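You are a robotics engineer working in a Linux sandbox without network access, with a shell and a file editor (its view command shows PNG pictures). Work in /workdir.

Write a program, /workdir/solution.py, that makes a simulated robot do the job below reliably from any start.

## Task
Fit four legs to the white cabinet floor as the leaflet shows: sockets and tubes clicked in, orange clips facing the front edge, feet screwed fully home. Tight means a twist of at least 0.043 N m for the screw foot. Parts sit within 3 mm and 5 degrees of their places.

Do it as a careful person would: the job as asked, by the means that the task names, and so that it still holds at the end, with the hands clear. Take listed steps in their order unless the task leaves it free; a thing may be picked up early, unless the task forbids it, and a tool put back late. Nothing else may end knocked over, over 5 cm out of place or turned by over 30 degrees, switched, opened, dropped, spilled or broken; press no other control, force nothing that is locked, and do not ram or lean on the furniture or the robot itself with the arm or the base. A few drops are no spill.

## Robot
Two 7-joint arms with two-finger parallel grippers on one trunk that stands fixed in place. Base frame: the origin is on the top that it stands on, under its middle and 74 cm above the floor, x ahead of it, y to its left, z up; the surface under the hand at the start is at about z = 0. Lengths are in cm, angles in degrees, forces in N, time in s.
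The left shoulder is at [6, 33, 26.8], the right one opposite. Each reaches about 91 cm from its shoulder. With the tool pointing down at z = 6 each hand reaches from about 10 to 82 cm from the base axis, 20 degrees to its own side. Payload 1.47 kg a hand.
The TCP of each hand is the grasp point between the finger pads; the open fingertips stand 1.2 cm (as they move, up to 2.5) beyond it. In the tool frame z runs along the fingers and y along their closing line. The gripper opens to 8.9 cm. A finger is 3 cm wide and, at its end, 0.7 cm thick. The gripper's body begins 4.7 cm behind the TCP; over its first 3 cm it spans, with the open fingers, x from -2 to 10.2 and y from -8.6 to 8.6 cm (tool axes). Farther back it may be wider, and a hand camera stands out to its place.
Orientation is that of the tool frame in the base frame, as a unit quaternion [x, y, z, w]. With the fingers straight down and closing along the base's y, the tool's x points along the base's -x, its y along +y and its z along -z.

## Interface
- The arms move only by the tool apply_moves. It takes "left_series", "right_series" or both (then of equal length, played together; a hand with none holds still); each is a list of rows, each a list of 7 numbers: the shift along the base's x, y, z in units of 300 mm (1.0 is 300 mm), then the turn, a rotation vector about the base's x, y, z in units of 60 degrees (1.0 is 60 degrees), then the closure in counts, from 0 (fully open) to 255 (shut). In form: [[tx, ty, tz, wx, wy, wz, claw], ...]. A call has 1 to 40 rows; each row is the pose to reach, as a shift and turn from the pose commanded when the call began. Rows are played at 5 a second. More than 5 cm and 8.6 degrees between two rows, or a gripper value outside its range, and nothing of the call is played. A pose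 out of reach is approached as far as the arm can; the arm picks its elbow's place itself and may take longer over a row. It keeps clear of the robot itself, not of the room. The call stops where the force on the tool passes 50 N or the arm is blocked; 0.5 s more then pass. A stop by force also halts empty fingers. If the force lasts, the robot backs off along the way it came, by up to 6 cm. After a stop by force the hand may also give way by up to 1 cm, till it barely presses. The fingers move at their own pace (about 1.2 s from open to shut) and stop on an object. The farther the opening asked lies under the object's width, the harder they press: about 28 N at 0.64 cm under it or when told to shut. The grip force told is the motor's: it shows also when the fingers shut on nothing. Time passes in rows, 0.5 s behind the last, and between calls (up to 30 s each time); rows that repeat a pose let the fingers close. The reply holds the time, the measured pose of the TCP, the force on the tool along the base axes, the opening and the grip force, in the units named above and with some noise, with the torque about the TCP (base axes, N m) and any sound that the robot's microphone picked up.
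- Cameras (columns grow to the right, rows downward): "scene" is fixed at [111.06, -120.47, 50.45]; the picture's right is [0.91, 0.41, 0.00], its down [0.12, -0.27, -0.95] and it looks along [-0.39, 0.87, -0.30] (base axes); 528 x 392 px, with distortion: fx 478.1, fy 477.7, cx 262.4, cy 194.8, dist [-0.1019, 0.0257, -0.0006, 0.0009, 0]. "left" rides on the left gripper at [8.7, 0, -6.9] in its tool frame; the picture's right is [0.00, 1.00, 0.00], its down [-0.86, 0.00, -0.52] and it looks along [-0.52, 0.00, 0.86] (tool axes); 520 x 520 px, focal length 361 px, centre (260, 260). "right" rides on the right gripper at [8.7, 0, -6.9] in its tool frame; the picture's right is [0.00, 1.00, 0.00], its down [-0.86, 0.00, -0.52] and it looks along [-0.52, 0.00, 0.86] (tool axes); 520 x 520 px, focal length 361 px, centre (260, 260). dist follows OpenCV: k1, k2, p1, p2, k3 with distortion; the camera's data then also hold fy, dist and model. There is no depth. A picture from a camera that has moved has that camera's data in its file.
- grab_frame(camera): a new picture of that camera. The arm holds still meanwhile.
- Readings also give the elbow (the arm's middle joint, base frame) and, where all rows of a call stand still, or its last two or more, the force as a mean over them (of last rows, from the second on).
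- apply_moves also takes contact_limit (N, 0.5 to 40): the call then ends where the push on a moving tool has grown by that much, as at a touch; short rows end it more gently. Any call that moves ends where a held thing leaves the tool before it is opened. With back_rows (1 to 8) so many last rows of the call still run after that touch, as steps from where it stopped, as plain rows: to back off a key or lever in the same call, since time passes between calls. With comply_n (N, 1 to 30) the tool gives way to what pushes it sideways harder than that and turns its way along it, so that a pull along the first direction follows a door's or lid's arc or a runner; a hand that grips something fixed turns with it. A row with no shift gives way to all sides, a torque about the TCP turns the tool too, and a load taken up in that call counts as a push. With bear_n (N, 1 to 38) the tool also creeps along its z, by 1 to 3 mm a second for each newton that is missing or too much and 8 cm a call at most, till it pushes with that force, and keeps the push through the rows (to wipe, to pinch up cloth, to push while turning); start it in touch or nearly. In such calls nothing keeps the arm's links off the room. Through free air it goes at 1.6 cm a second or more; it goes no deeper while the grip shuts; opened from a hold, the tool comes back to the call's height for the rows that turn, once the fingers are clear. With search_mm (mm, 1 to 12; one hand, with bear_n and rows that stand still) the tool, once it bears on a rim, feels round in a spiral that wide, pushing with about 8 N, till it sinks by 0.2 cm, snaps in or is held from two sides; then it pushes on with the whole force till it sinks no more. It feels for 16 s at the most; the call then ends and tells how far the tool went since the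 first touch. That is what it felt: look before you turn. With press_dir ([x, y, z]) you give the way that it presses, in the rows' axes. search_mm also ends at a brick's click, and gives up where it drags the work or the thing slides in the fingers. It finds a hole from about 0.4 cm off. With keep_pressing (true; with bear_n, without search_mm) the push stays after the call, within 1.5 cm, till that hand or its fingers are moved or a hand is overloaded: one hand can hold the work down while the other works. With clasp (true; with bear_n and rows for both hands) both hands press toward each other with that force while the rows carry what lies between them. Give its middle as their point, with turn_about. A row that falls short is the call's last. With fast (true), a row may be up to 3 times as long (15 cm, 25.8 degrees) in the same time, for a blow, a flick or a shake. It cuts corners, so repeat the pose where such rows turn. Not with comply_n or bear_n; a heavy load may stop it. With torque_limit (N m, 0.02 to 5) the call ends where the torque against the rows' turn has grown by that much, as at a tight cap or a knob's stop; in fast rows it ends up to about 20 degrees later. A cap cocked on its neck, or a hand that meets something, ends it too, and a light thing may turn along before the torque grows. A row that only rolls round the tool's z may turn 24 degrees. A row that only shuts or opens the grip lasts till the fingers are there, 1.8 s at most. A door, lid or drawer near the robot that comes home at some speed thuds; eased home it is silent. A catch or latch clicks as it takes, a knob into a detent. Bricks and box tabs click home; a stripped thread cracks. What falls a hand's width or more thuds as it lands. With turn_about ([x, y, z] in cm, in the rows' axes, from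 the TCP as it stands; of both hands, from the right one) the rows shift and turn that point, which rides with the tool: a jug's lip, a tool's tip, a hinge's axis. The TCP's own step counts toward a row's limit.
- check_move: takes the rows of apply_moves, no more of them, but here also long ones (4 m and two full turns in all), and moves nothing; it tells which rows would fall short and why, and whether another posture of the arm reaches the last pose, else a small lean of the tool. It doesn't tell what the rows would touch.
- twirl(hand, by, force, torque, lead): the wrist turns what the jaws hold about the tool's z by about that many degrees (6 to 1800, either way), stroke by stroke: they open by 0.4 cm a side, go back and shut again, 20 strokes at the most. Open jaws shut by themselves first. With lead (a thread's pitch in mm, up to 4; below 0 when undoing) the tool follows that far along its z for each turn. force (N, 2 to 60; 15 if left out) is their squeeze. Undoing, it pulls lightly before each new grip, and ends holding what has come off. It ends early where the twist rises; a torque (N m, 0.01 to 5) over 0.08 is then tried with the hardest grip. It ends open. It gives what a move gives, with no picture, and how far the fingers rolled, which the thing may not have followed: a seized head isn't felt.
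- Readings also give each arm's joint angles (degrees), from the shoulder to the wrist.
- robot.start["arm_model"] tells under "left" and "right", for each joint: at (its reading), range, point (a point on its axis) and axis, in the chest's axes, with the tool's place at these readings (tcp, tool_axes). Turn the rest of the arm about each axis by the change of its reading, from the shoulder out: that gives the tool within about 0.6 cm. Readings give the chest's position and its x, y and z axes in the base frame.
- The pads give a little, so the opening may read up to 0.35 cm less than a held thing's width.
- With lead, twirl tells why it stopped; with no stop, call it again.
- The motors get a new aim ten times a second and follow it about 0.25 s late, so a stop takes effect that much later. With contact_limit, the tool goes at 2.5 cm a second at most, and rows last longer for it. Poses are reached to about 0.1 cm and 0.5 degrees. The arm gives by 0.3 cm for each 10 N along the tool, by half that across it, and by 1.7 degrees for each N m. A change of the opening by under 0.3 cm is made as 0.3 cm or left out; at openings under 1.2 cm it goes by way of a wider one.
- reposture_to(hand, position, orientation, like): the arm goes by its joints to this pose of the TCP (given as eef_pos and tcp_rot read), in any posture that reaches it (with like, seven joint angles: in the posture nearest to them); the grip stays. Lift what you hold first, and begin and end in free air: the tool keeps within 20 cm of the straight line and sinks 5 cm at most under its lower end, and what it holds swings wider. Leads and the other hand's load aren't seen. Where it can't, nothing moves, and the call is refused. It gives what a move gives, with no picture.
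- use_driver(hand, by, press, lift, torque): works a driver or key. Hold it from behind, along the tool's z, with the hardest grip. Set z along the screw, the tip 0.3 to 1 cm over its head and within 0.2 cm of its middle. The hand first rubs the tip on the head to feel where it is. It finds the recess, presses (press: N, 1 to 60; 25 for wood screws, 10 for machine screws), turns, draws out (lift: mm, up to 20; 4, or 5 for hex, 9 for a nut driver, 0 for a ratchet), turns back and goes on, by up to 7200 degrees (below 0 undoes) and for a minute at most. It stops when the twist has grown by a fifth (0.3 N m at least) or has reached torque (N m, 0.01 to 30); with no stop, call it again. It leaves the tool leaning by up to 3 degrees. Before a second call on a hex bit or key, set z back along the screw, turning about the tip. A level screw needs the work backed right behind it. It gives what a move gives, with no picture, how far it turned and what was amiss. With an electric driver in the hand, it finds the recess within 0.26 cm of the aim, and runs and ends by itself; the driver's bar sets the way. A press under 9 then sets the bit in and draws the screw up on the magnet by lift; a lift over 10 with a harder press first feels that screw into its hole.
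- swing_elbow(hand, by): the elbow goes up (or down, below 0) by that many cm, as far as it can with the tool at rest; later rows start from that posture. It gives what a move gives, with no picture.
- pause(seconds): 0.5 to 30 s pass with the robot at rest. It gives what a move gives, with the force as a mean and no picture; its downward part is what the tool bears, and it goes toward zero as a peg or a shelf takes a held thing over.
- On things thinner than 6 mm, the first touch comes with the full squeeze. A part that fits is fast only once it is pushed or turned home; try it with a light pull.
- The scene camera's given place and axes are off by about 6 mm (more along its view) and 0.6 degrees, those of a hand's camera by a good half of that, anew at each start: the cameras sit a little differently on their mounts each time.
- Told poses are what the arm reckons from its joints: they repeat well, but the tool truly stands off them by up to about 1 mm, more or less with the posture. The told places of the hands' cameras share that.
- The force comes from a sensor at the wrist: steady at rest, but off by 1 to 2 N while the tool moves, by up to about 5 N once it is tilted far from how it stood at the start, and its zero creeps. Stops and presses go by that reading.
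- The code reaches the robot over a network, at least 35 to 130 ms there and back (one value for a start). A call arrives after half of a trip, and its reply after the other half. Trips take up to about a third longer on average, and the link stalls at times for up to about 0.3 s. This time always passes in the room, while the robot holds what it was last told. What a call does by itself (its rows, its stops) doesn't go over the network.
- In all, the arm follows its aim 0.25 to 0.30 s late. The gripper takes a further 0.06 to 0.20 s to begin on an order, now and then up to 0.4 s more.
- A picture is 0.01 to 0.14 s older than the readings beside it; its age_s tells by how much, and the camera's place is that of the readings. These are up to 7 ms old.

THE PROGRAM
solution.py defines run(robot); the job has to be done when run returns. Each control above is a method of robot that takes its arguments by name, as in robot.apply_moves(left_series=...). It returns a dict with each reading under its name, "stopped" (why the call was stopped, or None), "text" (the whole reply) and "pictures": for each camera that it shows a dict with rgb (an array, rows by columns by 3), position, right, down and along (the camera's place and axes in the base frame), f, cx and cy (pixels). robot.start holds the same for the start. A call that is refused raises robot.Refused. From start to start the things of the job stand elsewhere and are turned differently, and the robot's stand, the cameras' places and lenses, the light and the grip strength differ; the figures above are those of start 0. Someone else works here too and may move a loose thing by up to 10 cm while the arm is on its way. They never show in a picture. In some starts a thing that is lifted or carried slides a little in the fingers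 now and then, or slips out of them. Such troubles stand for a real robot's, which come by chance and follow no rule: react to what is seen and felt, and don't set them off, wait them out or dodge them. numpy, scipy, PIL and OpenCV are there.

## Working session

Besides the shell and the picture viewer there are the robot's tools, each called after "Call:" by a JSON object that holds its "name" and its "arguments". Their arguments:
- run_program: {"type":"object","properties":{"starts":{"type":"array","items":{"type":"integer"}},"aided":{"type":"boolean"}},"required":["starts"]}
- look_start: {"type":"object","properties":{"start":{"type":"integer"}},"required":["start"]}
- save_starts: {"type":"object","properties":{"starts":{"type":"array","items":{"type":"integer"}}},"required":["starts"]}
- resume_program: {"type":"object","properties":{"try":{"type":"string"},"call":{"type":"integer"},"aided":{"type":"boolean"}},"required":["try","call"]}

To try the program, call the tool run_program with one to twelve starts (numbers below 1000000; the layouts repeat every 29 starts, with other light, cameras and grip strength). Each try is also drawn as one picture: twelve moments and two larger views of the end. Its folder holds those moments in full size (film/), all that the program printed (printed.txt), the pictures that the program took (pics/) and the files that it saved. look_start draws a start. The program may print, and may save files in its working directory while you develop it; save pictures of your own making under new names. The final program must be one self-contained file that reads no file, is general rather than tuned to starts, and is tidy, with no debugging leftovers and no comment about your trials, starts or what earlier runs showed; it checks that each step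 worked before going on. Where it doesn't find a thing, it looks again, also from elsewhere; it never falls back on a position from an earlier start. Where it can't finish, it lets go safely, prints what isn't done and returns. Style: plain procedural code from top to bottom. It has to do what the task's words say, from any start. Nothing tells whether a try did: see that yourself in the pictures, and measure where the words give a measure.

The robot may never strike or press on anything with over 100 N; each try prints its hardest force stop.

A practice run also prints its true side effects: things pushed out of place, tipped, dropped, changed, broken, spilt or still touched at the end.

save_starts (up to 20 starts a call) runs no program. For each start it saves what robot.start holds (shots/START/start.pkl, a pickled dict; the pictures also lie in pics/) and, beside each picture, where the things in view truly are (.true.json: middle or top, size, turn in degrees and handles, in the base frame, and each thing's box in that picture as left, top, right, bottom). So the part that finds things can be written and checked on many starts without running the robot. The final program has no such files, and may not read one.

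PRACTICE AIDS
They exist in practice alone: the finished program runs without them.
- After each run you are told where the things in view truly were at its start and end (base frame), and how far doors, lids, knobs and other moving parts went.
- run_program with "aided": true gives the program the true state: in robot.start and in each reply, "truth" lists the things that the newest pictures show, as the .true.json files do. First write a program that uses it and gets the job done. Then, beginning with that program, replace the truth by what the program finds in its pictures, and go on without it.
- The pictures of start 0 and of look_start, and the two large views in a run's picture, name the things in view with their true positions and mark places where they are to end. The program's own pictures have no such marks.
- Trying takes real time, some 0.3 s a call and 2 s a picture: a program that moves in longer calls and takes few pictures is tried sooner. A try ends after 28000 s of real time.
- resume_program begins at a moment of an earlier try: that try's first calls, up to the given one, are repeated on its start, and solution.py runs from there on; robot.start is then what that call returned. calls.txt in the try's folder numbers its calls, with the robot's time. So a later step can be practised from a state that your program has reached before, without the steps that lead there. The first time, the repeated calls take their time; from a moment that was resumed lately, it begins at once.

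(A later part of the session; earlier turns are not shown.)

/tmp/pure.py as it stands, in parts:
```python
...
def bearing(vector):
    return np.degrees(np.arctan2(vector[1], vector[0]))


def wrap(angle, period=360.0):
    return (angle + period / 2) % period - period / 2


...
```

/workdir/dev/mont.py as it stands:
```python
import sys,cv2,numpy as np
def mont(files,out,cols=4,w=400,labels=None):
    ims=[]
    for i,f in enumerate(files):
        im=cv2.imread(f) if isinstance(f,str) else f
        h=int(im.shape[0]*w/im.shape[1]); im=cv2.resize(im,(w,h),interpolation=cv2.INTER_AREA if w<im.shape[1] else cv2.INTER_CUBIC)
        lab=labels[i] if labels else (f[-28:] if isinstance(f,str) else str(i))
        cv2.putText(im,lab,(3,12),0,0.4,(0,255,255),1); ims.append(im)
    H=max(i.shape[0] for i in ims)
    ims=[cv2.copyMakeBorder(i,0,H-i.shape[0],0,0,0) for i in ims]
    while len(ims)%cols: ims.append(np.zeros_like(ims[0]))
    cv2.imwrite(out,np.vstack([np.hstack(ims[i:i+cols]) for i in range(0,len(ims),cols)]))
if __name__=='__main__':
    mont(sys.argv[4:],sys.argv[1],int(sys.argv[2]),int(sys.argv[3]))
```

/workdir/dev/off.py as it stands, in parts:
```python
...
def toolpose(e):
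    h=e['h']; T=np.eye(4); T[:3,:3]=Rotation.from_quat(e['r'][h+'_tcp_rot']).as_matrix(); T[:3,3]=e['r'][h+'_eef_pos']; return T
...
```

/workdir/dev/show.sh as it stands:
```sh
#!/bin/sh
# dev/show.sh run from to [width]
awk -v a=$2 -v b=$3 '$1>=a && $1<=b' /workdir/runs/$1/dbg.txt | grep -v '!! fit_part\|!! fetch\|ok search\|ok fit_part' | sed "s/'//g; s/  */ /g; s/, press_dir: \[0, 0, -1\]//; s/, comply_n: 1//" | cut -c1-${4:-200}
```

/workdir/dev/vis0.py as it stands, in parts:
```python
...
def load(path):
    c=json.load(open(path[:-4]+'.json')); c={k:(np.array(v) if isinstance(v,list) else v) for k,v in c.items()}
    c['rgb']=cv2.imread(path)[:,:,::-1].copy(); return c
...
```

View /workdir/pics/m1.png

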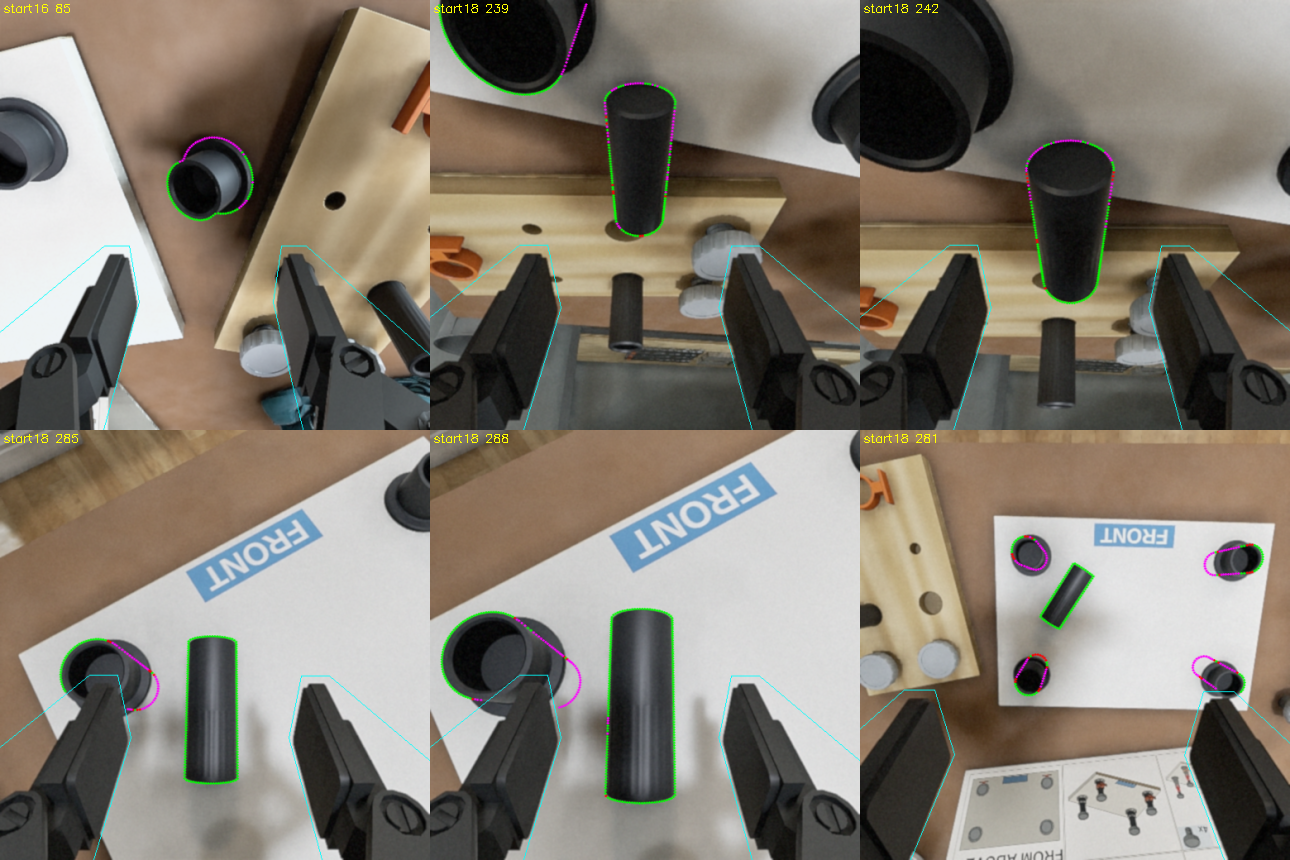

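```bash
cd /workdir; cat > /tmp/v.py <<'E'
exec(open('/workdir/dev/off.py').read())
L=pickle.load(open('runs/023_start18/log.pkl','rb'))
for e in L:
    if 75<e['n']<175 or e['n']>230:
        T=toolpose(e); print(e['n'],e['h'][0],T[:3,3].round(),'H%.0f t%.0f'%(wrap(bearing(T[:,1])+90),np.degrees(np.arcsin(T[2,0]))),np.round(e['r'][e['h']+'_joint angles']).astype(int),np.round(e['r'][e['h']+'_elbow']))
E
python3 /tmp/v.py; grep -n 'way ' runs/023_start18/dbg.txt | sed -n '7,12p' | cut -c1-150; dev/show.sh 023_start18 135 165 200 | grep -v found
```

```text
78 r [ 68. -41.  12.] H-53 t-10 [-9 41 -1 74  8 72 41] [ 29. -37.  45.]
81 r [ 68. -40.   9.] H-53 t-10 [-8 44 -1 77  8 67 40] [ 30. -37.  44.]
96 r [51. -3. 36.] H0 t20 [ -2  -1  41 102 -13  64  43] [ 10. -30.  56.]
100 r [57. -1. 14.] H64 t-5 [  4  39  40  84 -28  70 -16] [ 27. -28.  47.]
103 r [57. -2. 10.] H58 t-5 [  5  42  37  86 -28  66  -9] [ 28. -28.  46.]
120 r [ 40. -22.  12.] H18 t25 [ -6 -25  34 167  46  13 -32] [ -2. -29.  55.]
134 r [ 38. -21.  36.] H0 t20 [-22 -51  30 136  24  71  -3] [-11. -23.  49.]
138 r [ 43. -21.  14.] H30 t-15 [-25   4  45 127  -6  65  -6] [ 13. -32.  56.]
141 r [ 43. -21.  10.] H31 t-15 [-23  10  44 129 -11  59  -2] [ 16. -33.  55.]
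156 r [ 40. -22.  12.] H18 t15 [-18 -24  42 160  34  27 -24] [ -1. -27.  55.]
174 l [50. 25. 36.] H0 t20 [ 33 -22 -17 123 -14  60  21] [ 1. 38. 56.]
235 l [56.  9. 36.] H-0 t20 [ 49   0 -20 101 -11  62  33] [11. 30. 56.]
239 l [56. 11. 13.] H-78 t-20 [ 45  31 -19  93  -6  71 -48] [21. 21. 49.]
242 l [56. 11.  9.] H-78 t-20 [ 44  34 -18  95  -6  65 -48] [22. 20. 48.]
258 l [54. 10. 17.] H-25 t71 [ 146  -54 -112  149   13  -71  -52] [29. 43. 42.]
262 l [50. -8. 36.] H-0 t20 [103  29 -73  84  17  70  32] [ 8. 17. 52.]
273 l [54. 10. 17.] H-25 t73 [ 72  41 -53 150  -7 -72  33] [16. 14. 47.]
277 l [50. -8. 36.] H-0 t20 [ 99  26 -67  83  12  70  35] [ 8. 18. 52.]
281 l [52.  1. 36.] H-0 t20 [108   8 -74  98  -4  63  37] [ 9. 26. 56.]
285 l [54.  3. 13.] H-33 t45 [ 151  -28 -124  125 -124   12  101] [23. 37. 51.]
288 l [54.  3.  8.] H-33 t45 [ 151  -37 -124  124 -133   19  106] [26. 39. 48.]
305 l [62.  8. 17.] H-130 t-45 [ 172  -54 -110   91  -90   99  -56] [31. 31. 43.]
71: 135  192.7   way right H30 t-15 [ 43.01 -20.8    5.85] room 3.9 direct
73: 139  199.1   way right H31 t-15 [ 43.12 -20.66   6.39] room 3.9 direct
75: 142  201.1   way right H31 t-15 [ 43.12 -20.64   6.38] room 3.9 direct
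128: 236  329.8   way left H-78 t-20 [55.62 11.29  5.08] room 2.7 direct
130: 240  337.6   way left H-78 t-20 [55.61 11.3   5.27] room 2.7 direct
132: 243  339.2   way left H-79 t-20 [55.61 11.3   5.19] room 2.6 direct
 135 192.7 way right H30 t-15 [ 43.01 -20.8 5.85] room 3.9 direct
 139 199.1 way right H31 t-15 [ 43.12 -20.66 6.39] room 3.9 direct
 142 201.1 way right H31 t-15 [ 43.12 -20.64 6.38] room 3.9 direct
 145 207.8 ok take [right, socket, 2]
 153 207.8 rolls [0, -15, 15, -30] slant 15
 156 212.9 held socket [-0.7 -0.06 2.67] score 0.99 lean 0.1 err [-0.11 -0.13 0.04] true tilt 1 
 156 212.9 leg 2 [ 43.71 -20.55] local [-0.01 -0.01] err panel err [-0.07 -0. ] -0.7 [52.7, -6.8, 0.9] 89.0
 161 217.3 . r 14 {bear_n: 4.8} [43.73, -20.58, 6.26] F [1.9, 0.7, -0.2] M [0.06, -0.17, 0.01] o 4.07 q7 -5.3 []
 164 225.1 ok straddle [right, socket]
```

```bash
cd /workdir; ls; wc -l src/*.py dev/*.py; cat dev/build.sh; cat src/a_model.py
```

```text
__pycache__
dev
pics
runs
shots
solution.py
src
start0
   112 src/a_model.py
   235 src/b_vision.py
    98 src/c_parts.py
   208 src/d_motion.py
   581 src/e_job.py
    14 dev/drop.py
    18 dev/ex1.py
    26 dev/ex2.py
    35 dev/ex3.py
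    24 dev/ex4.py
     7 dev/ex5.py
    95 dev/ex6.py
     8 dev/ex7.py
    15 dev/ex8.py
    33 dev/ex9.py
    53 dev/lib0.py
    14 dev/mont.py
    41 dev/off.py
    13 dev/pic.py
    86 dev/shim.py
    22 dev/stat1.py
    18 dev/t1.py
    21 dev/t10.py
    33 dev/t11.py
    30 dev/t12.py
    18 dev/t2.py
    12 dev/t3.py
    20 dev/t4.py
    37 dev/t5.py
    39 dev/t6.py
    29 dev/t7.py
    10 dev/t8.py
    21 dev/t9.py
    14 dev/tab.py
    11 dev/tab2.py
     8 dev/v1.py
    10 dev/v2.py
    17 dev/vis0.py
  2086 total
#!/bin/sh
cd /workdir; cat src/*.py > /tmp/pure.py; if [ "$1" = pure ]; then cp /tmp/pure.py solution.py; else cat /tmp/pure.py dev/shim.py $1 > solution.py; fi; python3 -m py_compile solution.py && wc -l solution.py
"""Fit four legs to the cabinet floor: sockets, tubes, toe-kick clips, screw feet.

Lengths are in cm, angles in degrees, forces in N.  A pose is a 4 x 4 matrix in the base frame.
Things are located by fitting the outlines of their known shapes to the hand cameras' pictures.
"""
import contextlib
import itertools
from types import SimpleNamespace

import cv2
import numpy as np
from scipy.spatial.transform import Rotation


# ---------------------------------------------------------------- geometry

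def frame(position, heading=0.0, tilt=0.0):
    """Pose whose x axis points along heading and whose z axis leans that way by tilt."""
    pose = np.eye(4)
    pose[:3, :3] = Rotation.from_euler("ZY", [heading, tilt], degrees=True).as_matrix()
    pose[:3, 3] = position
    return pose


def nudge(pose, change, axes=np.eye(3)):
    """Shift a pose by change[:3] and turn it by the rotation vector change[3:], both in axes."""
    moved = pose.copy()
    moved[:3, :3] = Rotation.from_rotvec(axes @ change[3:], degrees=True).as_matrix() @ pose[:3, :3]
    moved[:3, 3] += axes @ change[:3]
    return moved


def shifted(pose, shift):
    moved = pose.copy()
    moved[:3, 3] += shift
    return moved


def lifted(pose, by):
    return shifted(pose, [0, 0, by])


def carry(pose, points):
    return np.asarray(points, float) @ pose[:3, :3].T + pose[:3, 3]


def bearing(vector):
    return np.degrees(np.arctan2(vector[1], vector[0]))


def wrap(angle, period=360.0):
    return (angle + period / 2) % period - period / 2


def lean(pose):
    return np.degrees(np.arccos(np.clip(pose[2, 2], -1, 1)))


def turn_between(a, b):
    return np.degrees(Rotation.from_matrix(a[:3, :3].T @ b[:3, :3]).magnitude())


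def apart(a, b):
    """Horizontal distance between two points."""
    return float(np.hypot(a[0] - b[0], a[1] - b[1]))


def ramp(value, zero, one):
    return np.clip((value - zero) / (one - zero), 0, 1)


def drum(radius, low, high):
    angles = np.linspace(0, 2 * np.pi, 40, endpoint=False)
    return np.array([[radius * np.cos(a), radius * np.sin(a), z] for z in (low, high) for a in angles])


def box(xs, ys, zs):
    return np.array(list(itertools.product(xs, ys, zs)), float)


# ---------------------------------------------------------------- the kit

PANEL_TOP = 1.8
BOARD_TOP = 2.2
PANEL_HALF = np.array([13.5, 19.0])     # the panel's x axis points to its front edge
HOLES = np.array([[8.5, -14, 0], [8.5, 14, 0], [-8.5, -14, 0], [-8.5, 14, 0]], float)
FRONT_LEGS = (0, 1)
HOLE_RADIUS = 0.75
LABEL = np.array([11.6, 0, 0])
LABEL_LENGTH = 11.0

# Convex pieces of each part, about its middle (the clip: about its ring, plate along x).
SHAPE = {
    "socket": [drum(0.7, -2.2, -1.0), drum(2.8, -1.0, -0.6), drum(2.04, -0.6, 2.23)],
    "tube": [drum(1.6, -4.2, 4.25)],
    "clip": [drum(2.05, -0.7, 0.7), box((1.9, 3.15), (-0.6, 0.6), (-0.7, 0.7)),
             box((3.15, 3.5), (-2, 2), (-0.7, 0.7))],
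    "foot": [drum(1.07, -2.35, 1.06), drum(2.52, 1.06, 2.42)],
}
FLANGE = 5.6            # a socket's greatest width
COLOUR = {"socket": "black", "tube": "black", "clip": "orange", "foot": "grey"}
HOME = {"socket": 2.8, "tube": 6.6, "clip": 5.7, "foot": 9.8}       # height of the fitted part's middle
STORED = {"socket": 3.2, "tube": 4.7, "clip": 2.9, "foot": 2.9}     # the same on a board
FALLEN = {"socket": (30, 105, 180), "tube": (90,), "clip": (), "foot": (67, 180)}   # tilts it can rest at


def solid(kind, pose):
    return [carry(pose, piece) for piece in SHAPE[kind]]


def underside(kind, pose):
    return min(piece[:, 2].min() for piece in solid(kind, pose))
```

```bash
cd /workdir; cat src/b_vision.py src/c_parts.py
```

```text
# ---------------------------------------------------------------- pictures

GAMMA = 2.2


def make_view(picture, tool, opening, mount, white):
    """A picture with its corrected camera pose, colour maps and the fingers that hide a part of it."""
    linear = cv2.GaussianBlur((np.asarray(picture["rgb"], np.float32) / np.float32(white)) ** GAMMA, (0, 0), 0.7)
    rgb = linear ** (1 / GAMMA)
    red, green, blue = rgb.transpose(2, 0, 1)
    light = rgb.mean(axis=2)
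    warmth, redness = (red - blue) / np.sqrt(red + 0.1), (red - green) / np.sqrt(red + 0.1)
    neutral = ramp(warmth, 0.28, 0.19) * ramp(warmth, -0.22, -0.12)
    colours = {
        "black": ramp(red - blue, 0.18, 0.06) * ramp(blue - red, 0.16, 0.09) * ramp(light, 0.6, 0.42),
        "grey": neutral * ramp(light, 0.06, 0.13) * ramp((red - blue) / (red + 0.05), 0.39, 0.245),
        "white": neutral * ramp(light, 0.3, 0.45),
        "hole": ramp(light, 0.65, 0.4),
        "blue": ramp(warmth, -0.2, -0.4),
        "orange": np.maximum(ramp(redness, 0.22, 0.3), ramp((red - green) / (red + 0.02), 0.5, 0.6)),
    }
    tip = 1.3 + 1.3 * np.sqrt(max(0.0, 1 - (opening / 8.9) ** 2))
    finger = np.vstack([box((-1.6, 1.6), (opening / 2, opening / 2 + 1.0), (tip,)),
                        box((-1.6, 1.6), (opening / 2, 7.0), (-4.7,))])
    return SimpleNamespace(
        rgb=rgb, linear=linear, colours=colours, camera=tool @ mount, tool=tool, focal=picture["f"],
        centre=np.array([picture["cx"], picture["cy"]]),
        fingers=[carry(tool, finger * [1, side, 1]) for side in (1, -1)])


def project(view, points):
    local = (np.asarray(points, float) - view.camera[:3, 3]) @ view.camera[:3, :3]
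    return view.centre + view.focal * local[..., :2] / np.maximum(local[..., 2:], 0.5)


def cast(view, pixel, height):
    """The point at this height that shows at this pixel."""
    ray = view.camera[:3, :3] @ np.append((np.asarray(pixel) - view.centre) / view.focal, 1)
    return view.camera[:3, 3] + ray * (height - view.camera[2, 3]) / min(ray[2], -0.05)


def sample(image, pixels):
    pixels = np.atleast_2d(pixels).astype(np.float32)
    grid = pixels if pixels.ndim == 3 else pixels[None]
    values = cv2.remap(image, grid, None, cv2.INTER_LINEAR, borderMode=cv2.BORDER_REPLICATE)
    return values if pixels.ndim == 3 else values[0]


def hull(view, piece):
    """Corners of a convex piece's outline: in space, in the picture, and the sides' outward normals."""
    pixels = project(view, piece)
    order = cv2.convexHull(pixels.astype(np.float32), returnPoints=False)[:, 0]
    sides = pixels[np.roll(order, -1)] - pixels[order]
    normals = sides[:, ::-1] * [1, -1] / (np.linalg.norm(sides, axis=1, keepdims=True) + 1e-9)
    return piece[order], pixels[order], normals


def in_sight(view, pixels, covers=()):
    """Which pixels lie in the picture, clear of the fingers and of the covering pieces."""
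    clear = np.all((pixels > 4) & (pixels < np.array(view.rgb.shape[1::-1]) - 5), axis=1)
    for piece in [*view.fingers, *covers]:
        clear &= outside(hull(view, piece), pixels) > 3
    return clear


def outside(shape, pixels):
    _, corners, normals = shape
    return (pixels @ normals.T - np.sum(corners * normals, axis=1)).max(axis=1)


def outline(view, pieces):
    """Points along the joint outline of convex pieces, with their outward normals in the picture."""
    shapes = [hull(view, piece) for piece in pieces]
    points, normals = [], []
    for shape in shapes:
        corners, pixels, sides = shape
        lengths = np.linalg.norm(np.roll(pixels, -1, axis=0) - pixels, axis=1)
        ends = np.cumsum(lengths)
        along = np.linspace(0, ends[-1], int(np.clip(ends[-1] / 3, 16, 400)), endpoint=False)
        side = np.minimum(np.searchsorted(ends, along, "right"), len(ends) - 1)
        rest = ((ends[side] - along) / (lengths[side] + 1e-9))[:, None]
        spots = corners[side] * rest + np.roll(corners, -1, axis=0)[side] * (1 - rest)
        free = np.ones(len(spots), bool)
        for other in shapes:
            if other is not shape:
                free &= outside(other, project(view, spots)) > 0.5
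        points.append(spots[free])
        normals.append(sides[side][free])
    return np.vstack(points), np.vstack(normals)


def edges(view, colour, points, normals, reach, covers=()):
    """Look across an outline for the edge of a colour, up to reach pixels to either side.

    Gives for the points in sight: the point, the pixels it moves across the outline for each cm
    along the base axes, the pixels to the edge that was found, and how distinct that is (0 to 1).
    """
    seen = in_sight(view, project(view, points), covers)
    points, normals = points[seen], normals[seen]
    if not len(points):
        return points, points, np.zeros(0), np.zeros(0)
    pixels = project(view, points)
    steps = np.arange(-reach - 3, reach + 4)
    lines = pixels[:, None] + steps[None, :, None] * normals[:, None]
    rgb, linear, paint = (sample(image, lines) for image in (view.rgb, view.linear, view.colours[colour]))
    jump = np.linalg.norm(linear[:, 2:] - linear[:, :-2], axis=2)
    ridge = jump[:, 2:-2] >= np.maximum(jump[:, 1:-3], jump[:, 3:-1])
    contrast = np.linalg.norm(rgb[:, 4:-2] - rgb[:, 2:-4], axis=2)
    proof = ridge * np.sqrt(contrast) * np.maximum(paint[:, :-6], paint[:, 1:-5]) * (1 - 0.6 * paint[:, 6:])
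    best = np.argmax(proof * np.exp(-0.7 * (steps[3:-3] / reach) ** 2), axis=1)
    rows = np.arange(len(best))
    before, peak, after = (jump[rows, best + k] for k in (1, 2, 3))
    offset = steps[3:-3][best] + np.clip(0.5 * (after - before) / (2 * peak - before - after + 1e-6), -0.5, 0.5)
    slope = np.column_stack([np.sum((project(view, points + 0.01 * axis) - pixels) * normals, axis=1) / 0.01
                             for axis in np.eye(3)])
    return points, slope, offset, ramp(proof[rows, best], 0.08, 0.3)


def leverage(points, slope, origin, axes):
    """Pixels that outline points move for a shift along, and a turn about, the axes through origin."""
    return np.hstack([slope @ axes, np.radians(np.cross(points - origin, slope) @ axes)])


def trust(offset, distinct, reach):
    return distinct / (1 + (offset / max(0.6, reach / 4)) ** 2)


def fit(measure, guess, slack, reaches, axes=np.eye(3)):
    """Move a pose till its outline lies on the edges that measure(pose, reach) finds.

    slack tells how far the guess may be off along and about the axes.  Gives the pose and the
    share of its outline in sight that lies on an edge.
    """
    stiffness = np.diag(1 / np.maximum(slack, 1e-4) ** 2)
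    change = np.zeros(6)
    pose = guess
    for reach in reaches:
        points, slope, offset, distinct = measure(pose, reach)
        if len(points) < 12:
            return guess, 0.0
        gain = leverage(points, slope, pose[:3, 3], axes)
        weighted = gain.T * trust(offset, distinct, reach) / max(1.0, reach / 3) ** 2
        change += np.linalg.solve(weighted @ gain + stiffness, weighted @ offset - stiffness @ change)
        pose = nudge(guess, change, axes)
    _, _, offset, distinct = measure(pose, 3)
    return pose, float(np.sum(distinct * ramp(np.abs(offset), 2.0, 1.0)) / max(len(offset), 30))


def part_edges(view, kind, floor=None, covers=()):
    """A measure for fit(): the outline of a part, as far as it stands above the floor."""
    def measure(pose, reach):
        pieces = solid(kind, pose)
        if floor is not None:
            pieces = [np.maximum(piece, [-np.inf, -np.inf, floor]) for piece in pieces]
        return edges(view, COLOUR[kind], *outline(view, pieces), reach, covers)
    return measure


def panel_edges(view, covers=(), holes=range(4)):
    """A measure for fit(): the panel's open holes and those top edges that show no side face."""
    def measure(panel, reach):
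        points, normals = [], []
        camera = carry(np.linalg.inv(panel), view.camera[:3, 3])
        for axis, sign in itertools.product((0, 1), (1, -1)):
            if sign * camera[axis] < PANEL_HALF[axis] - 0.5:
                line = np.zeros((60, 3))
                line[:, axis] = sign * PANEL_HALF[axis]
                line[:, 1 - axis] = np.linspace(-0.97, 0.97, 60) * PANEL_HALF[1 - axis]
                line = carry(panel, line)
                way = project(view, line + 0.01 * panel[:3, 1 - axis]) - project(view, line)
                normal = way[:, ::-1] * [1, -1] / (np.linalg.norm(way, axis=1, keepdims=True) + 1e-9)
                outward = project(view, line + 0.01 * sign * panel[:3, axis]) - project(view, line)
                points.append(line)
                normals.append(normal * np.sign(np.sum(normal * outward, axis=1, keepdims=True)))
        found = [edges(view, "white", np.vstack(points), np.vstack(normals), reach, covers)]
        for leg in holes:
            rim = carry(panel, drum(HOLE_RADIUS, 0, 0)[:40] + HOLES[leg])
            found.append(edges(view, "hole", *outline(view, [rim]), reach, covers))
        return tuple(np.concatenate(column) for column in zip(*found))
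    return measure


# ---------------------------------------------------------------- finding the panel

def find_panel(view, covers=(), legs=(), holes=range(4)):
    """The pose of the panel's top face, from its blue label and its edges, or None.

    legs are the convex pieces that stand on it, in its own frame; holes are those still open.
    """
    blue = cv2.morphologyEx((view.colours["blue"] > 0.5).astype(np.uint8), cv2.MORPH_CLOSE, np.ones((7, 7)))
    face = box(np.linspace(-12, 9, 8), np.linspace(-17.5, 17.5, 12), (0,))
    best, best_score = None, 0.65
    for border in cv2.findContours(blue, cv2.RETR_EXTERNAL, cv2.CHAIN_APPROX_SIMPLE)[0]:
        corners = np.float32([cast(view, pixel, PANEL_TOP)[:2] for pixel in border[:, 0]])
        middle, size, angle = cv2.minAreaRect(corners)
        if not (6 < max(size) < 13 and 1.5 < min(size) < 4.5):
            continue
        for turn, side in itertools.product((0, 180), (0, 1, -1)):
            guess = frame((*middle, PANEL_TOP), angle + turn + 90 * (size[0] > size[1]))
            guess[:3, 3] = carry(guess, [0, side * (LABEL_LENGTH - max(size)) / 2, 0] - LABEL)
            hiding = [*covers, *(carry(guess, piece) for piece in legs)]
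            if coverage(view, "white", carry(guess, face), hiding) > 0.8:
                panel, score = fit(panel_edges(view, hiding, holes), guess, [2, 2, 1, 1, 1, 5], (16, 12, 8, 5, 3, 3))
                if score > best_score:
                    best, best_score = frame((*panel[:2, 3], PANEL_TOP), bearing(panel[:, 0])), score
    return best


def coverage(view, colour, points, covers=()):
    """How much of these points has the colour, if half of them are in sight."""
    pixels = project(view, points)
    seen = in_sight(view, pixels, covers)
    return float(sample(view.colours[colour], pixels[seen]).mean()) if 2 * seen.sum() > len(seen) else 0.0


def solve_mount(views, mount, panel):
    """Correct a camera's mount and the panel's pose till all views of the panel agree."""
    free = np.array([0.6] * 3 + [0.7] * 3 + [3, 3, 1e-4, 1e-4, 1e-4, 3])
    change = np.zeros(12)
    for reach in (24, 16, 10, 6, 4, 3, 3):
        normal, pull, scores = np.diag(free ** -2), -change / free ** 2, []
        for view in views:
            view.camera = view.tool @ nudge(mount, change[:6], mount[:3, :3])
            pose = nudge(panel, change[6:])
            points, slope, offset, distinct = panel_edges(view)(pose, reach)
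            gain = np.hstack([-leverage(points, slope, view.camera[:3, 3], view.camera[:3, :3]),
                              leverage(points, slope, pose[:3, 3], np.eye(3))])
            weighted = gain.T * trust(offset, distinct, reach)
            normal += weighted @ gain
            pull += weighted @ offset
            scores.extend(distinct * ramp(np.abs(offset), 2.5, 1.5))
        change += np.linalg.solve(normal, pull)
    return nudge(mount, change[:6], mount[:3, :3]), nudge(panel, change[6:]), float(np.mean(scores))


# ---------------------------------------------------------------- finding parts

# Points of each part on which the middle of its patch in a picture may fall.
ANCHORS = {"socket": [(0, 0, -0.6), (0, 0, 1.2)], "tube": [(0, 0, -1.2), (0, 0, 1.2), (0, 0, 3.4)],
           "clip": [(0, 0, 0), (2.4, 0, 0)], "foot": [(0, 0, 2.0)]}
SURE = {"socket": 0.6, "tube": 0.5, "clip": 0.4, "foot": 0.55}      # score from which a fit is believed


def pixels_per_cm(view, point):
    return view.focal / max((point[:3] - view.camera[:3, 3]) @ view.camera[:3, 2], 5.0)


def narrowing(reach):
    """Search widths in pixels for the rounds of a fit."""
    return [max(3, int(reach * share)) for share in (1, 1, 0.7, 0.45, 0.3, 0.15, 0, 0)]


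def blobs(view, colour):
    """Pixels at which a patch of the colour, about as large as a part, has its middle."""
    scale = pixels_per_cm(view, cast(view, view.centre * [1, 0.7], BOARD_TOP))
    paint = view.colours[colour].copy()
    if colour == "orange":
        paint = cv2.dilate(paint, np.ones((int(0.6 * scale),) * 2))
    if colour == "grey":
        paint *= 1 - 0.5 * ramp(view.rgb.mean(axis=2), 0.8, 0.95)
    for finger in view.fingers:
        cv2.fillConvexPoly(paint, hull(view, finger)[1].astype(np.int32), 0.0)
    paint = cv2.resize(paint, None, fx=0.25, fy=0.25, interpolation=cv2.INTER_AREA)
    peak = cv2.GaussianBlur(paint, (0, 0), 0.35 * scale) - cv2.GaussianBlur(paint, (0, 0), 0.8 * scale)
    rows, columns = np.nonzero((peak == cv2.dilate(peak, np.ones((5, 5)))) & (peak > 0.09))
    return [np.array([4 * columns[i] + 1.5, 4 * rows[i] + 1.5]) for i in np.argsort(-peak[rows, columns])]


def filled(view, kind, pose, floor):
    """How much of the part's body shows its colour."""
    points = np.vstack([0.85 * piece + 0.15 * piece.mean(axis=0) for piece in solid(kind, pose)])
    if kind == "clip":
        points = carry(pose, np.vstack([drum(1.85, 0.5, 0.5), box((2.4, 3.3), (-0.3, 0.3), (0.4,))]))
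    return coverage(view, COLOUR[kind], points[points[:, 2] > (floor or 0) - 0.3])


def fit_loose(view, kind, guess, covers=(), rounds=8):
    """Fit a loose part that rests about as the guess does.  Gives its pose and a score from 0 to 1."""
    upright, lying = lean(guess) < 10, 10 < lean(guess) < 170
    floor = BOARD_TOP if upright and kind != "clip" else None
    slack = [3, 3, 0.5, 0.3, 0.3, 40 if lying or kind == "clip" else 0]
    reaches = narrowing(1.4 * pixels_per_cm(view, guess[:, 3]))
    pose, score = fit(part_edges(view, kind, floor, covers), guess, slack, reaches if rounds == 8 else reaches[1:6:2])
    base = pose[2, 3] - STORED[kind] + BOARD_TOP if floor else underside(kind, pose)
    return pose, score * filled(view, kind, pose, floor) * (-0.8 < base < BOARD_TOP + 2.2)


def guesses(view, kind, pixel, tilt):
    """Poses at this tilt in which a part on the table, the panel or a board would cover the pixel."""
    turns = range(0, 360, 45) if kind == "clip" or 0 < tilt < 180 else (0,)
    rest = -underside(kind, frame((0, 0, 0), 0, tilt))
    heights = {rest, rest + 2.0} if tilt or kind == "clip" else {STORED[kind], rest + PANEL_TOP}
    for heading, anchor, height in itertools.product(turns, ANCHORS[kind], heights):
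        guess = frame((0, 0, height), heading, tilt)
        anchor = carry(guess, anchor)
        guess[:2, 3] = (cast(view, pixel, anchor[2]) - anchor)[:2]
        yield guess


def find_parts(view, kind, covers=(), fallen=False):
    """The loose parts of a kind that the view shows upright, or also fallen, as (pose, score), best first."""
    found = []
    for pixel in blobs(view, COLOUR[kind])[:14]:
        if not 25 < cast(view, pixel, BOARD_TOP)[0] < 85 or not in_sight(view, pixel[None], covers)[0]:
            continue
        for tilt in (0, *FALLEN[kind]) if fallen else (0,):
            rough = sorted((fit_loose(view, kind, guess, covers, 3) for guess in guesses(view, kind, pixel, tilt)),
                           key=lambda result: -result[1])
            found += [fit_loose(view, kind, pose, covers) for pose, score in rough[:3] if score > 0.15]
    distinct = []
    for pose, score in sorted(found, key=lambda result: -result[1]):
        if score > SURE[kind] and all(apart(pose[:, 3], other[:, 3]) > 3.5 for other, _ in distinct):
            distinct.append((pose, score))
    return distinct


def fit_held(view, kind, expected, covers):
    """Where a held part sits, as its pose in the tool's frame, and a score.  It may have slid or turned."""
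    measure = part_edges(view, kind, None, covers)
    axes = view.tool[:3, :3]
    spin = 10 if kind == "clip" else 0
    best, best_score = view.tool @ expected, 0.0
    for tilt, tilt_slack in ((0, 0), (0, 4), (15, 6), (-15, 6), (35, 6), (-35, 6)):
        for along, down in itertools.product((0, 1, -1), (0, 1)):
            guess = nudge(view.tool @ expected, np.array([along, 0, down, 0, tilt, 0]), axes)
            pose, score = fit(measure, guess, [0.5, 0.1, 0.5, 0, tilt_slack, spin], narrowing(16), axes)
            if score > best_score + 0.04:
                best, best_score = pose, score
        if tilt_slack and best_score > 0.75:
            break
    return np.linalg.inv(view.tool) @ best, best_score
```

```bash
cd /workdir; cat src/d_motion.py
```

```text
# ---------------------------------------------------------------- moving the hands

HANDS = ("left", "right")
SIDE = {"left": 1, "right": -1}
FULL_OPENING = 8.9
CLEARANCE = 2.1         # by how much the fingers are opened beyond a part's width
TRAVEL = 21.0           # TCP height at which a held part clears everything in the work area
TWIST = 122.0           # how far the wrist is rolled to either side of its middle for a stroke
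REACH = 70.0            # farthest from the shoulder that a part is taken
EASY_REACH = 67.5       # beyond this the upper arm hangs as low as the leaflet's stand


class Setback(Exception):
    """A step did not work out; its text says how."""


def tool_frame(position, heading, tilt=0.0):
    """Tool pose with the camera towards heading and the fingers swung that way from straight down by tilt."""
    return frame(position, heading, -tilt) @ np.diag([1.0, -1, -1, 1])


def tool_pose(job, hand):
    pose = np.eye(4)
    pose[:3, :3] = Rotation.from_quat(job.reading[hand + "_tcp_rot"]).as_matrix()
    pose[:3, 3] = job.reading[hand + "_eef_pos"]
    return pose


def opening(job, hand):
    return job.reading[hand + "_opening"]


def outward(job, hand, point):
    """The heading at which the wrist is in the middle of its roll, with the TCP over this point."""
    return bearing(point[:2] - job.shoulder[hand][:2])


def tool_heading(pose):
    return bearing(pose[:, 1]) + 90


def twist(job, hand, pose):
    return wrap(tool_heading(pose) - outward(job, hand, pose[:, 3]))


def present_twist(job, hand):
    joint = SIDE[hand] * job.reading[hand + "_joint angles"][6]
    return joint + wrap(twist(job, hand, tool_pose(job, hand)) - joint)


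def row(job, hand, shift=(0, 0, 0), turn=(0, 0, 0)):
    closure = float(np.clip(255 * (1 - job.width[hand] / FULL_OPENING), 0, 255))
    return [float(v) / 30 for v in shift] + [float(v) / 60 for v in turn] + [closure]


def play(job, hand, rows, **options):
    try:
        reply = job.robot.apply_moves(**{hand + "_series": rows}, **options)
    except job.robot.Refused as refusal:
        raise Setback(f"a move was refused: {refusal}") from refusal
    job.reading.update(reply)
    if "left the tool" in (reply["stopped"] or ""):
        lose_part(job, hand)
    return reply


def lose_part(job, hand):
    job.held, job.astray = None, tool_pose(job, hand)[:3, 3]
    raise Setback("the part slipped out of the fingers")


def wait(job):
    job.reading.update(job.robot.pause(seconds=0.5))


def grip(job, hand, width):
    job.width[hand] = width
    play(job, hand, [row(job, hand)])
    return opening(job, hand)


def let_go(job, hand):
    """Open shut fingers just far enough to clear what they hold."""
    job.held = None
    if not job.width[hand]:
        grip(job, hand, min(opening(job, hand) + CLEARANCE, FULL_OPENING))


def path(job, hand, goal, step):
    """Poses from the present one to the goal, on a straight line, with the wrist kept inside its roll."""
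    start = tool_pose(job, hand)
    turn = (twist(job, hand, goal) + outward(job, hand, goal[:, 3])
            - present_twist(job, hand) - outward(job, hand, start[:, 3]))
    turned = nudge(start, np.array([0, 0, 0, 0, 0, turn]))
    swing = Rotation.from_matrix(turned[:3, :3].T @ goal[:3, :3]).as_rotvec(degrees=True)
    shift = goal[:3, 3] - start[:3, 3]
    count = int(max(np.linalg.norm(shift) / step, (abs(turn) + np.linalg.norm(swing)) / 8)) + 1
    return [nudge(start @ nudge(np.eye(4), share * np.r_[0, 0, 0, swing]), share * np.r_[shift, 0, 0, turn])
            for share in np.arange(1, count + 1) / count]


def rows_to(job, hand, poses):
    now = tool_pose(job, hand)
    return [row(job, hand, pose[:3, 3] - now[:3, 3],
                Rotation.from_matrix(pose[:3, :3] @ now[:3, :3].T).as_rotvec(degrees=True)) for pose in poses]


def reachable(job, hand, goal):
    """Whether the arm can follow the way to a pose, from above."""
    poses = path(job, hand, lifted(goal, max(0.0, TRAVEL - goal[2, 3])), 3.5)
    rows = rows_to(job, hand, [*poses[::-3][::-1], goal])
    return "fall short" not in job.robot.check_move(**{hand + "_series": rows})["text"]


def move(job, hand, goal, guard=None):
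    """Take the tool to a pose.  With a guard (N) it goes slowly, and gives False if it touches something."""
    poses = path(job, hand, goal, 1.0 if guard else 3.5)
    for first in range(0, len(poses), 20):
        options = {"contact_limit": guard} if guard else {}
        stopped = play(job, hand, rows_to(job, hand, poses[first:first + 20]), **options)["stopped"]
        if stopped and guard:
            return False
        if stopped:
            raise Setback(f"the {hand} arm was stopped: {stopped}")
    if 0.4 < np.linalg.norm(tool_pose(job, hand)[:3, 3] - goal[:3, 3]) < 3:
        wait(job)
        play(job, hand, rows_to(job, hand, path(job, hand, goal, 1.0)), contact_limit=guard or 10)
    if np.linalg.norm(tool_pose(job, hand)[:3, 3] - goal[:3, 3]) > 1.0:
        raise Setback(f"the {hand} arm fell short of its aim")
    return True


def settle(job, hand, goal):
    """Work off what the last move left of the way to the goal."""
    for _ in range(3):
        if apart(tool_pose(job, hand)[:, 3], goal[:, 3]) < 0.04:
            break
        move(job, hand, goal)


def rise(job, hand, height=TRAVEL):
    """Go straight up; near the end of its reach the arm draws in on the last part of the way."""
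    pose = tool_pose(job, hand)
    if pose[2, 3] > height - 0.5:
        return
    if apart(pose[:, 3], job.shoulder[hand]) > EASY_REACH and height > 19:
        pose = lifted(pose, max(0.0, 19 - pose[2, 3]))
        move(job, hand, pose)
        pose[:2, 3] += 0.06 * (job.shoulder[hand] - pose[:3, 3])[:2]
    move(job, hand, lifted(pose, height - pose[2, 3]))


def travel(job, hand, goal):
    """Go to a pose from above, after the other hand has made room."""
    if job.working != hand:
        park(job, job.working)
        job.working = hand
    start = tool_pose(job, hand)
    if apart(start[:, 3], goal[:, 3]) > 4 or turn_between(start, goal) > 20:
        height = TRAVEL + 8 * (1 + max(start[2, 2], goal[2, 2]))     # a slanting hand needs more
        rise(job, hand, height)
        move(job, hand, lifted(goal, max(0.0, height - goal[2, 3])))
    start = tool_pose(job, hand)
    if np.linalg.norm(start[:3, 3] - goal[:3, 3]) > 0.2 or turn_between(start, goal) > 1:
        move(job, hand, goal)


def park(job, hand):
    """Take a hand aside, with the elbow out: that turns the shoulder's housing away from the leaflet."""
    place = job.shoulder[hand] * [1, 1, 0] + [34, 10 * SIDE[hand], 30]
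    rise(job, hand, 25)
    move(job, hand, tool_frame(place, outward(job, hand, place)))
    with contextlib.suppress(job.robot.Refused):
        job.reading.update(job.robot.reposture_to(
            hand=hand, position=job.reading[hand + "_eef_pos"], orientation=job.reading[hand + "_tcp_rot"],
            like=[25, -30, -32, 128, -15, 78, 15]))


def bear(job, hand, force, rows=8):
    """Push down with this force, giving way to the sides."""
    return play(job, hand, [row(job, hand)] * rows, bear_n=force, comply_n=1, press_dir=[0, 0, -1])


def roll(job, hand, angle, step, **options):
    """Roll the downward tool by an angle (anticlockwise from above), in rows of at most step."""
    count = int(abs(angle) / step) + 1
    return play(job, hand, [row(job, hand, turn=(0, 0, angle * k / count)) for k in range(1, count + 1)], **options)


def torque(job, hand):
    """The torque on the tool about the vertical, as the mean of several readings at rest."""
    readings = []
    for _ in range(6):
        wait(job)
        readings.append(job.reading[hand + "_moment"][2])
    return float(np.mean(readings))


def look(job, hand):
    picture = job.robot.grab_frame(camera=hand)["pictures"][hand]
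    tool = tool_pose(job, hand)
    if hand not in job.mount:
        told = np.eye(4)
        told[:3] = np.column_stack([picture[key] for key in ("right", "down", "along", "position")])
        job.mount[hand] = np.linalg.inv(tool) @ told
    return make_view(picture, tool, opening(job, hand), job.mount[hand], job.white[hand])
```

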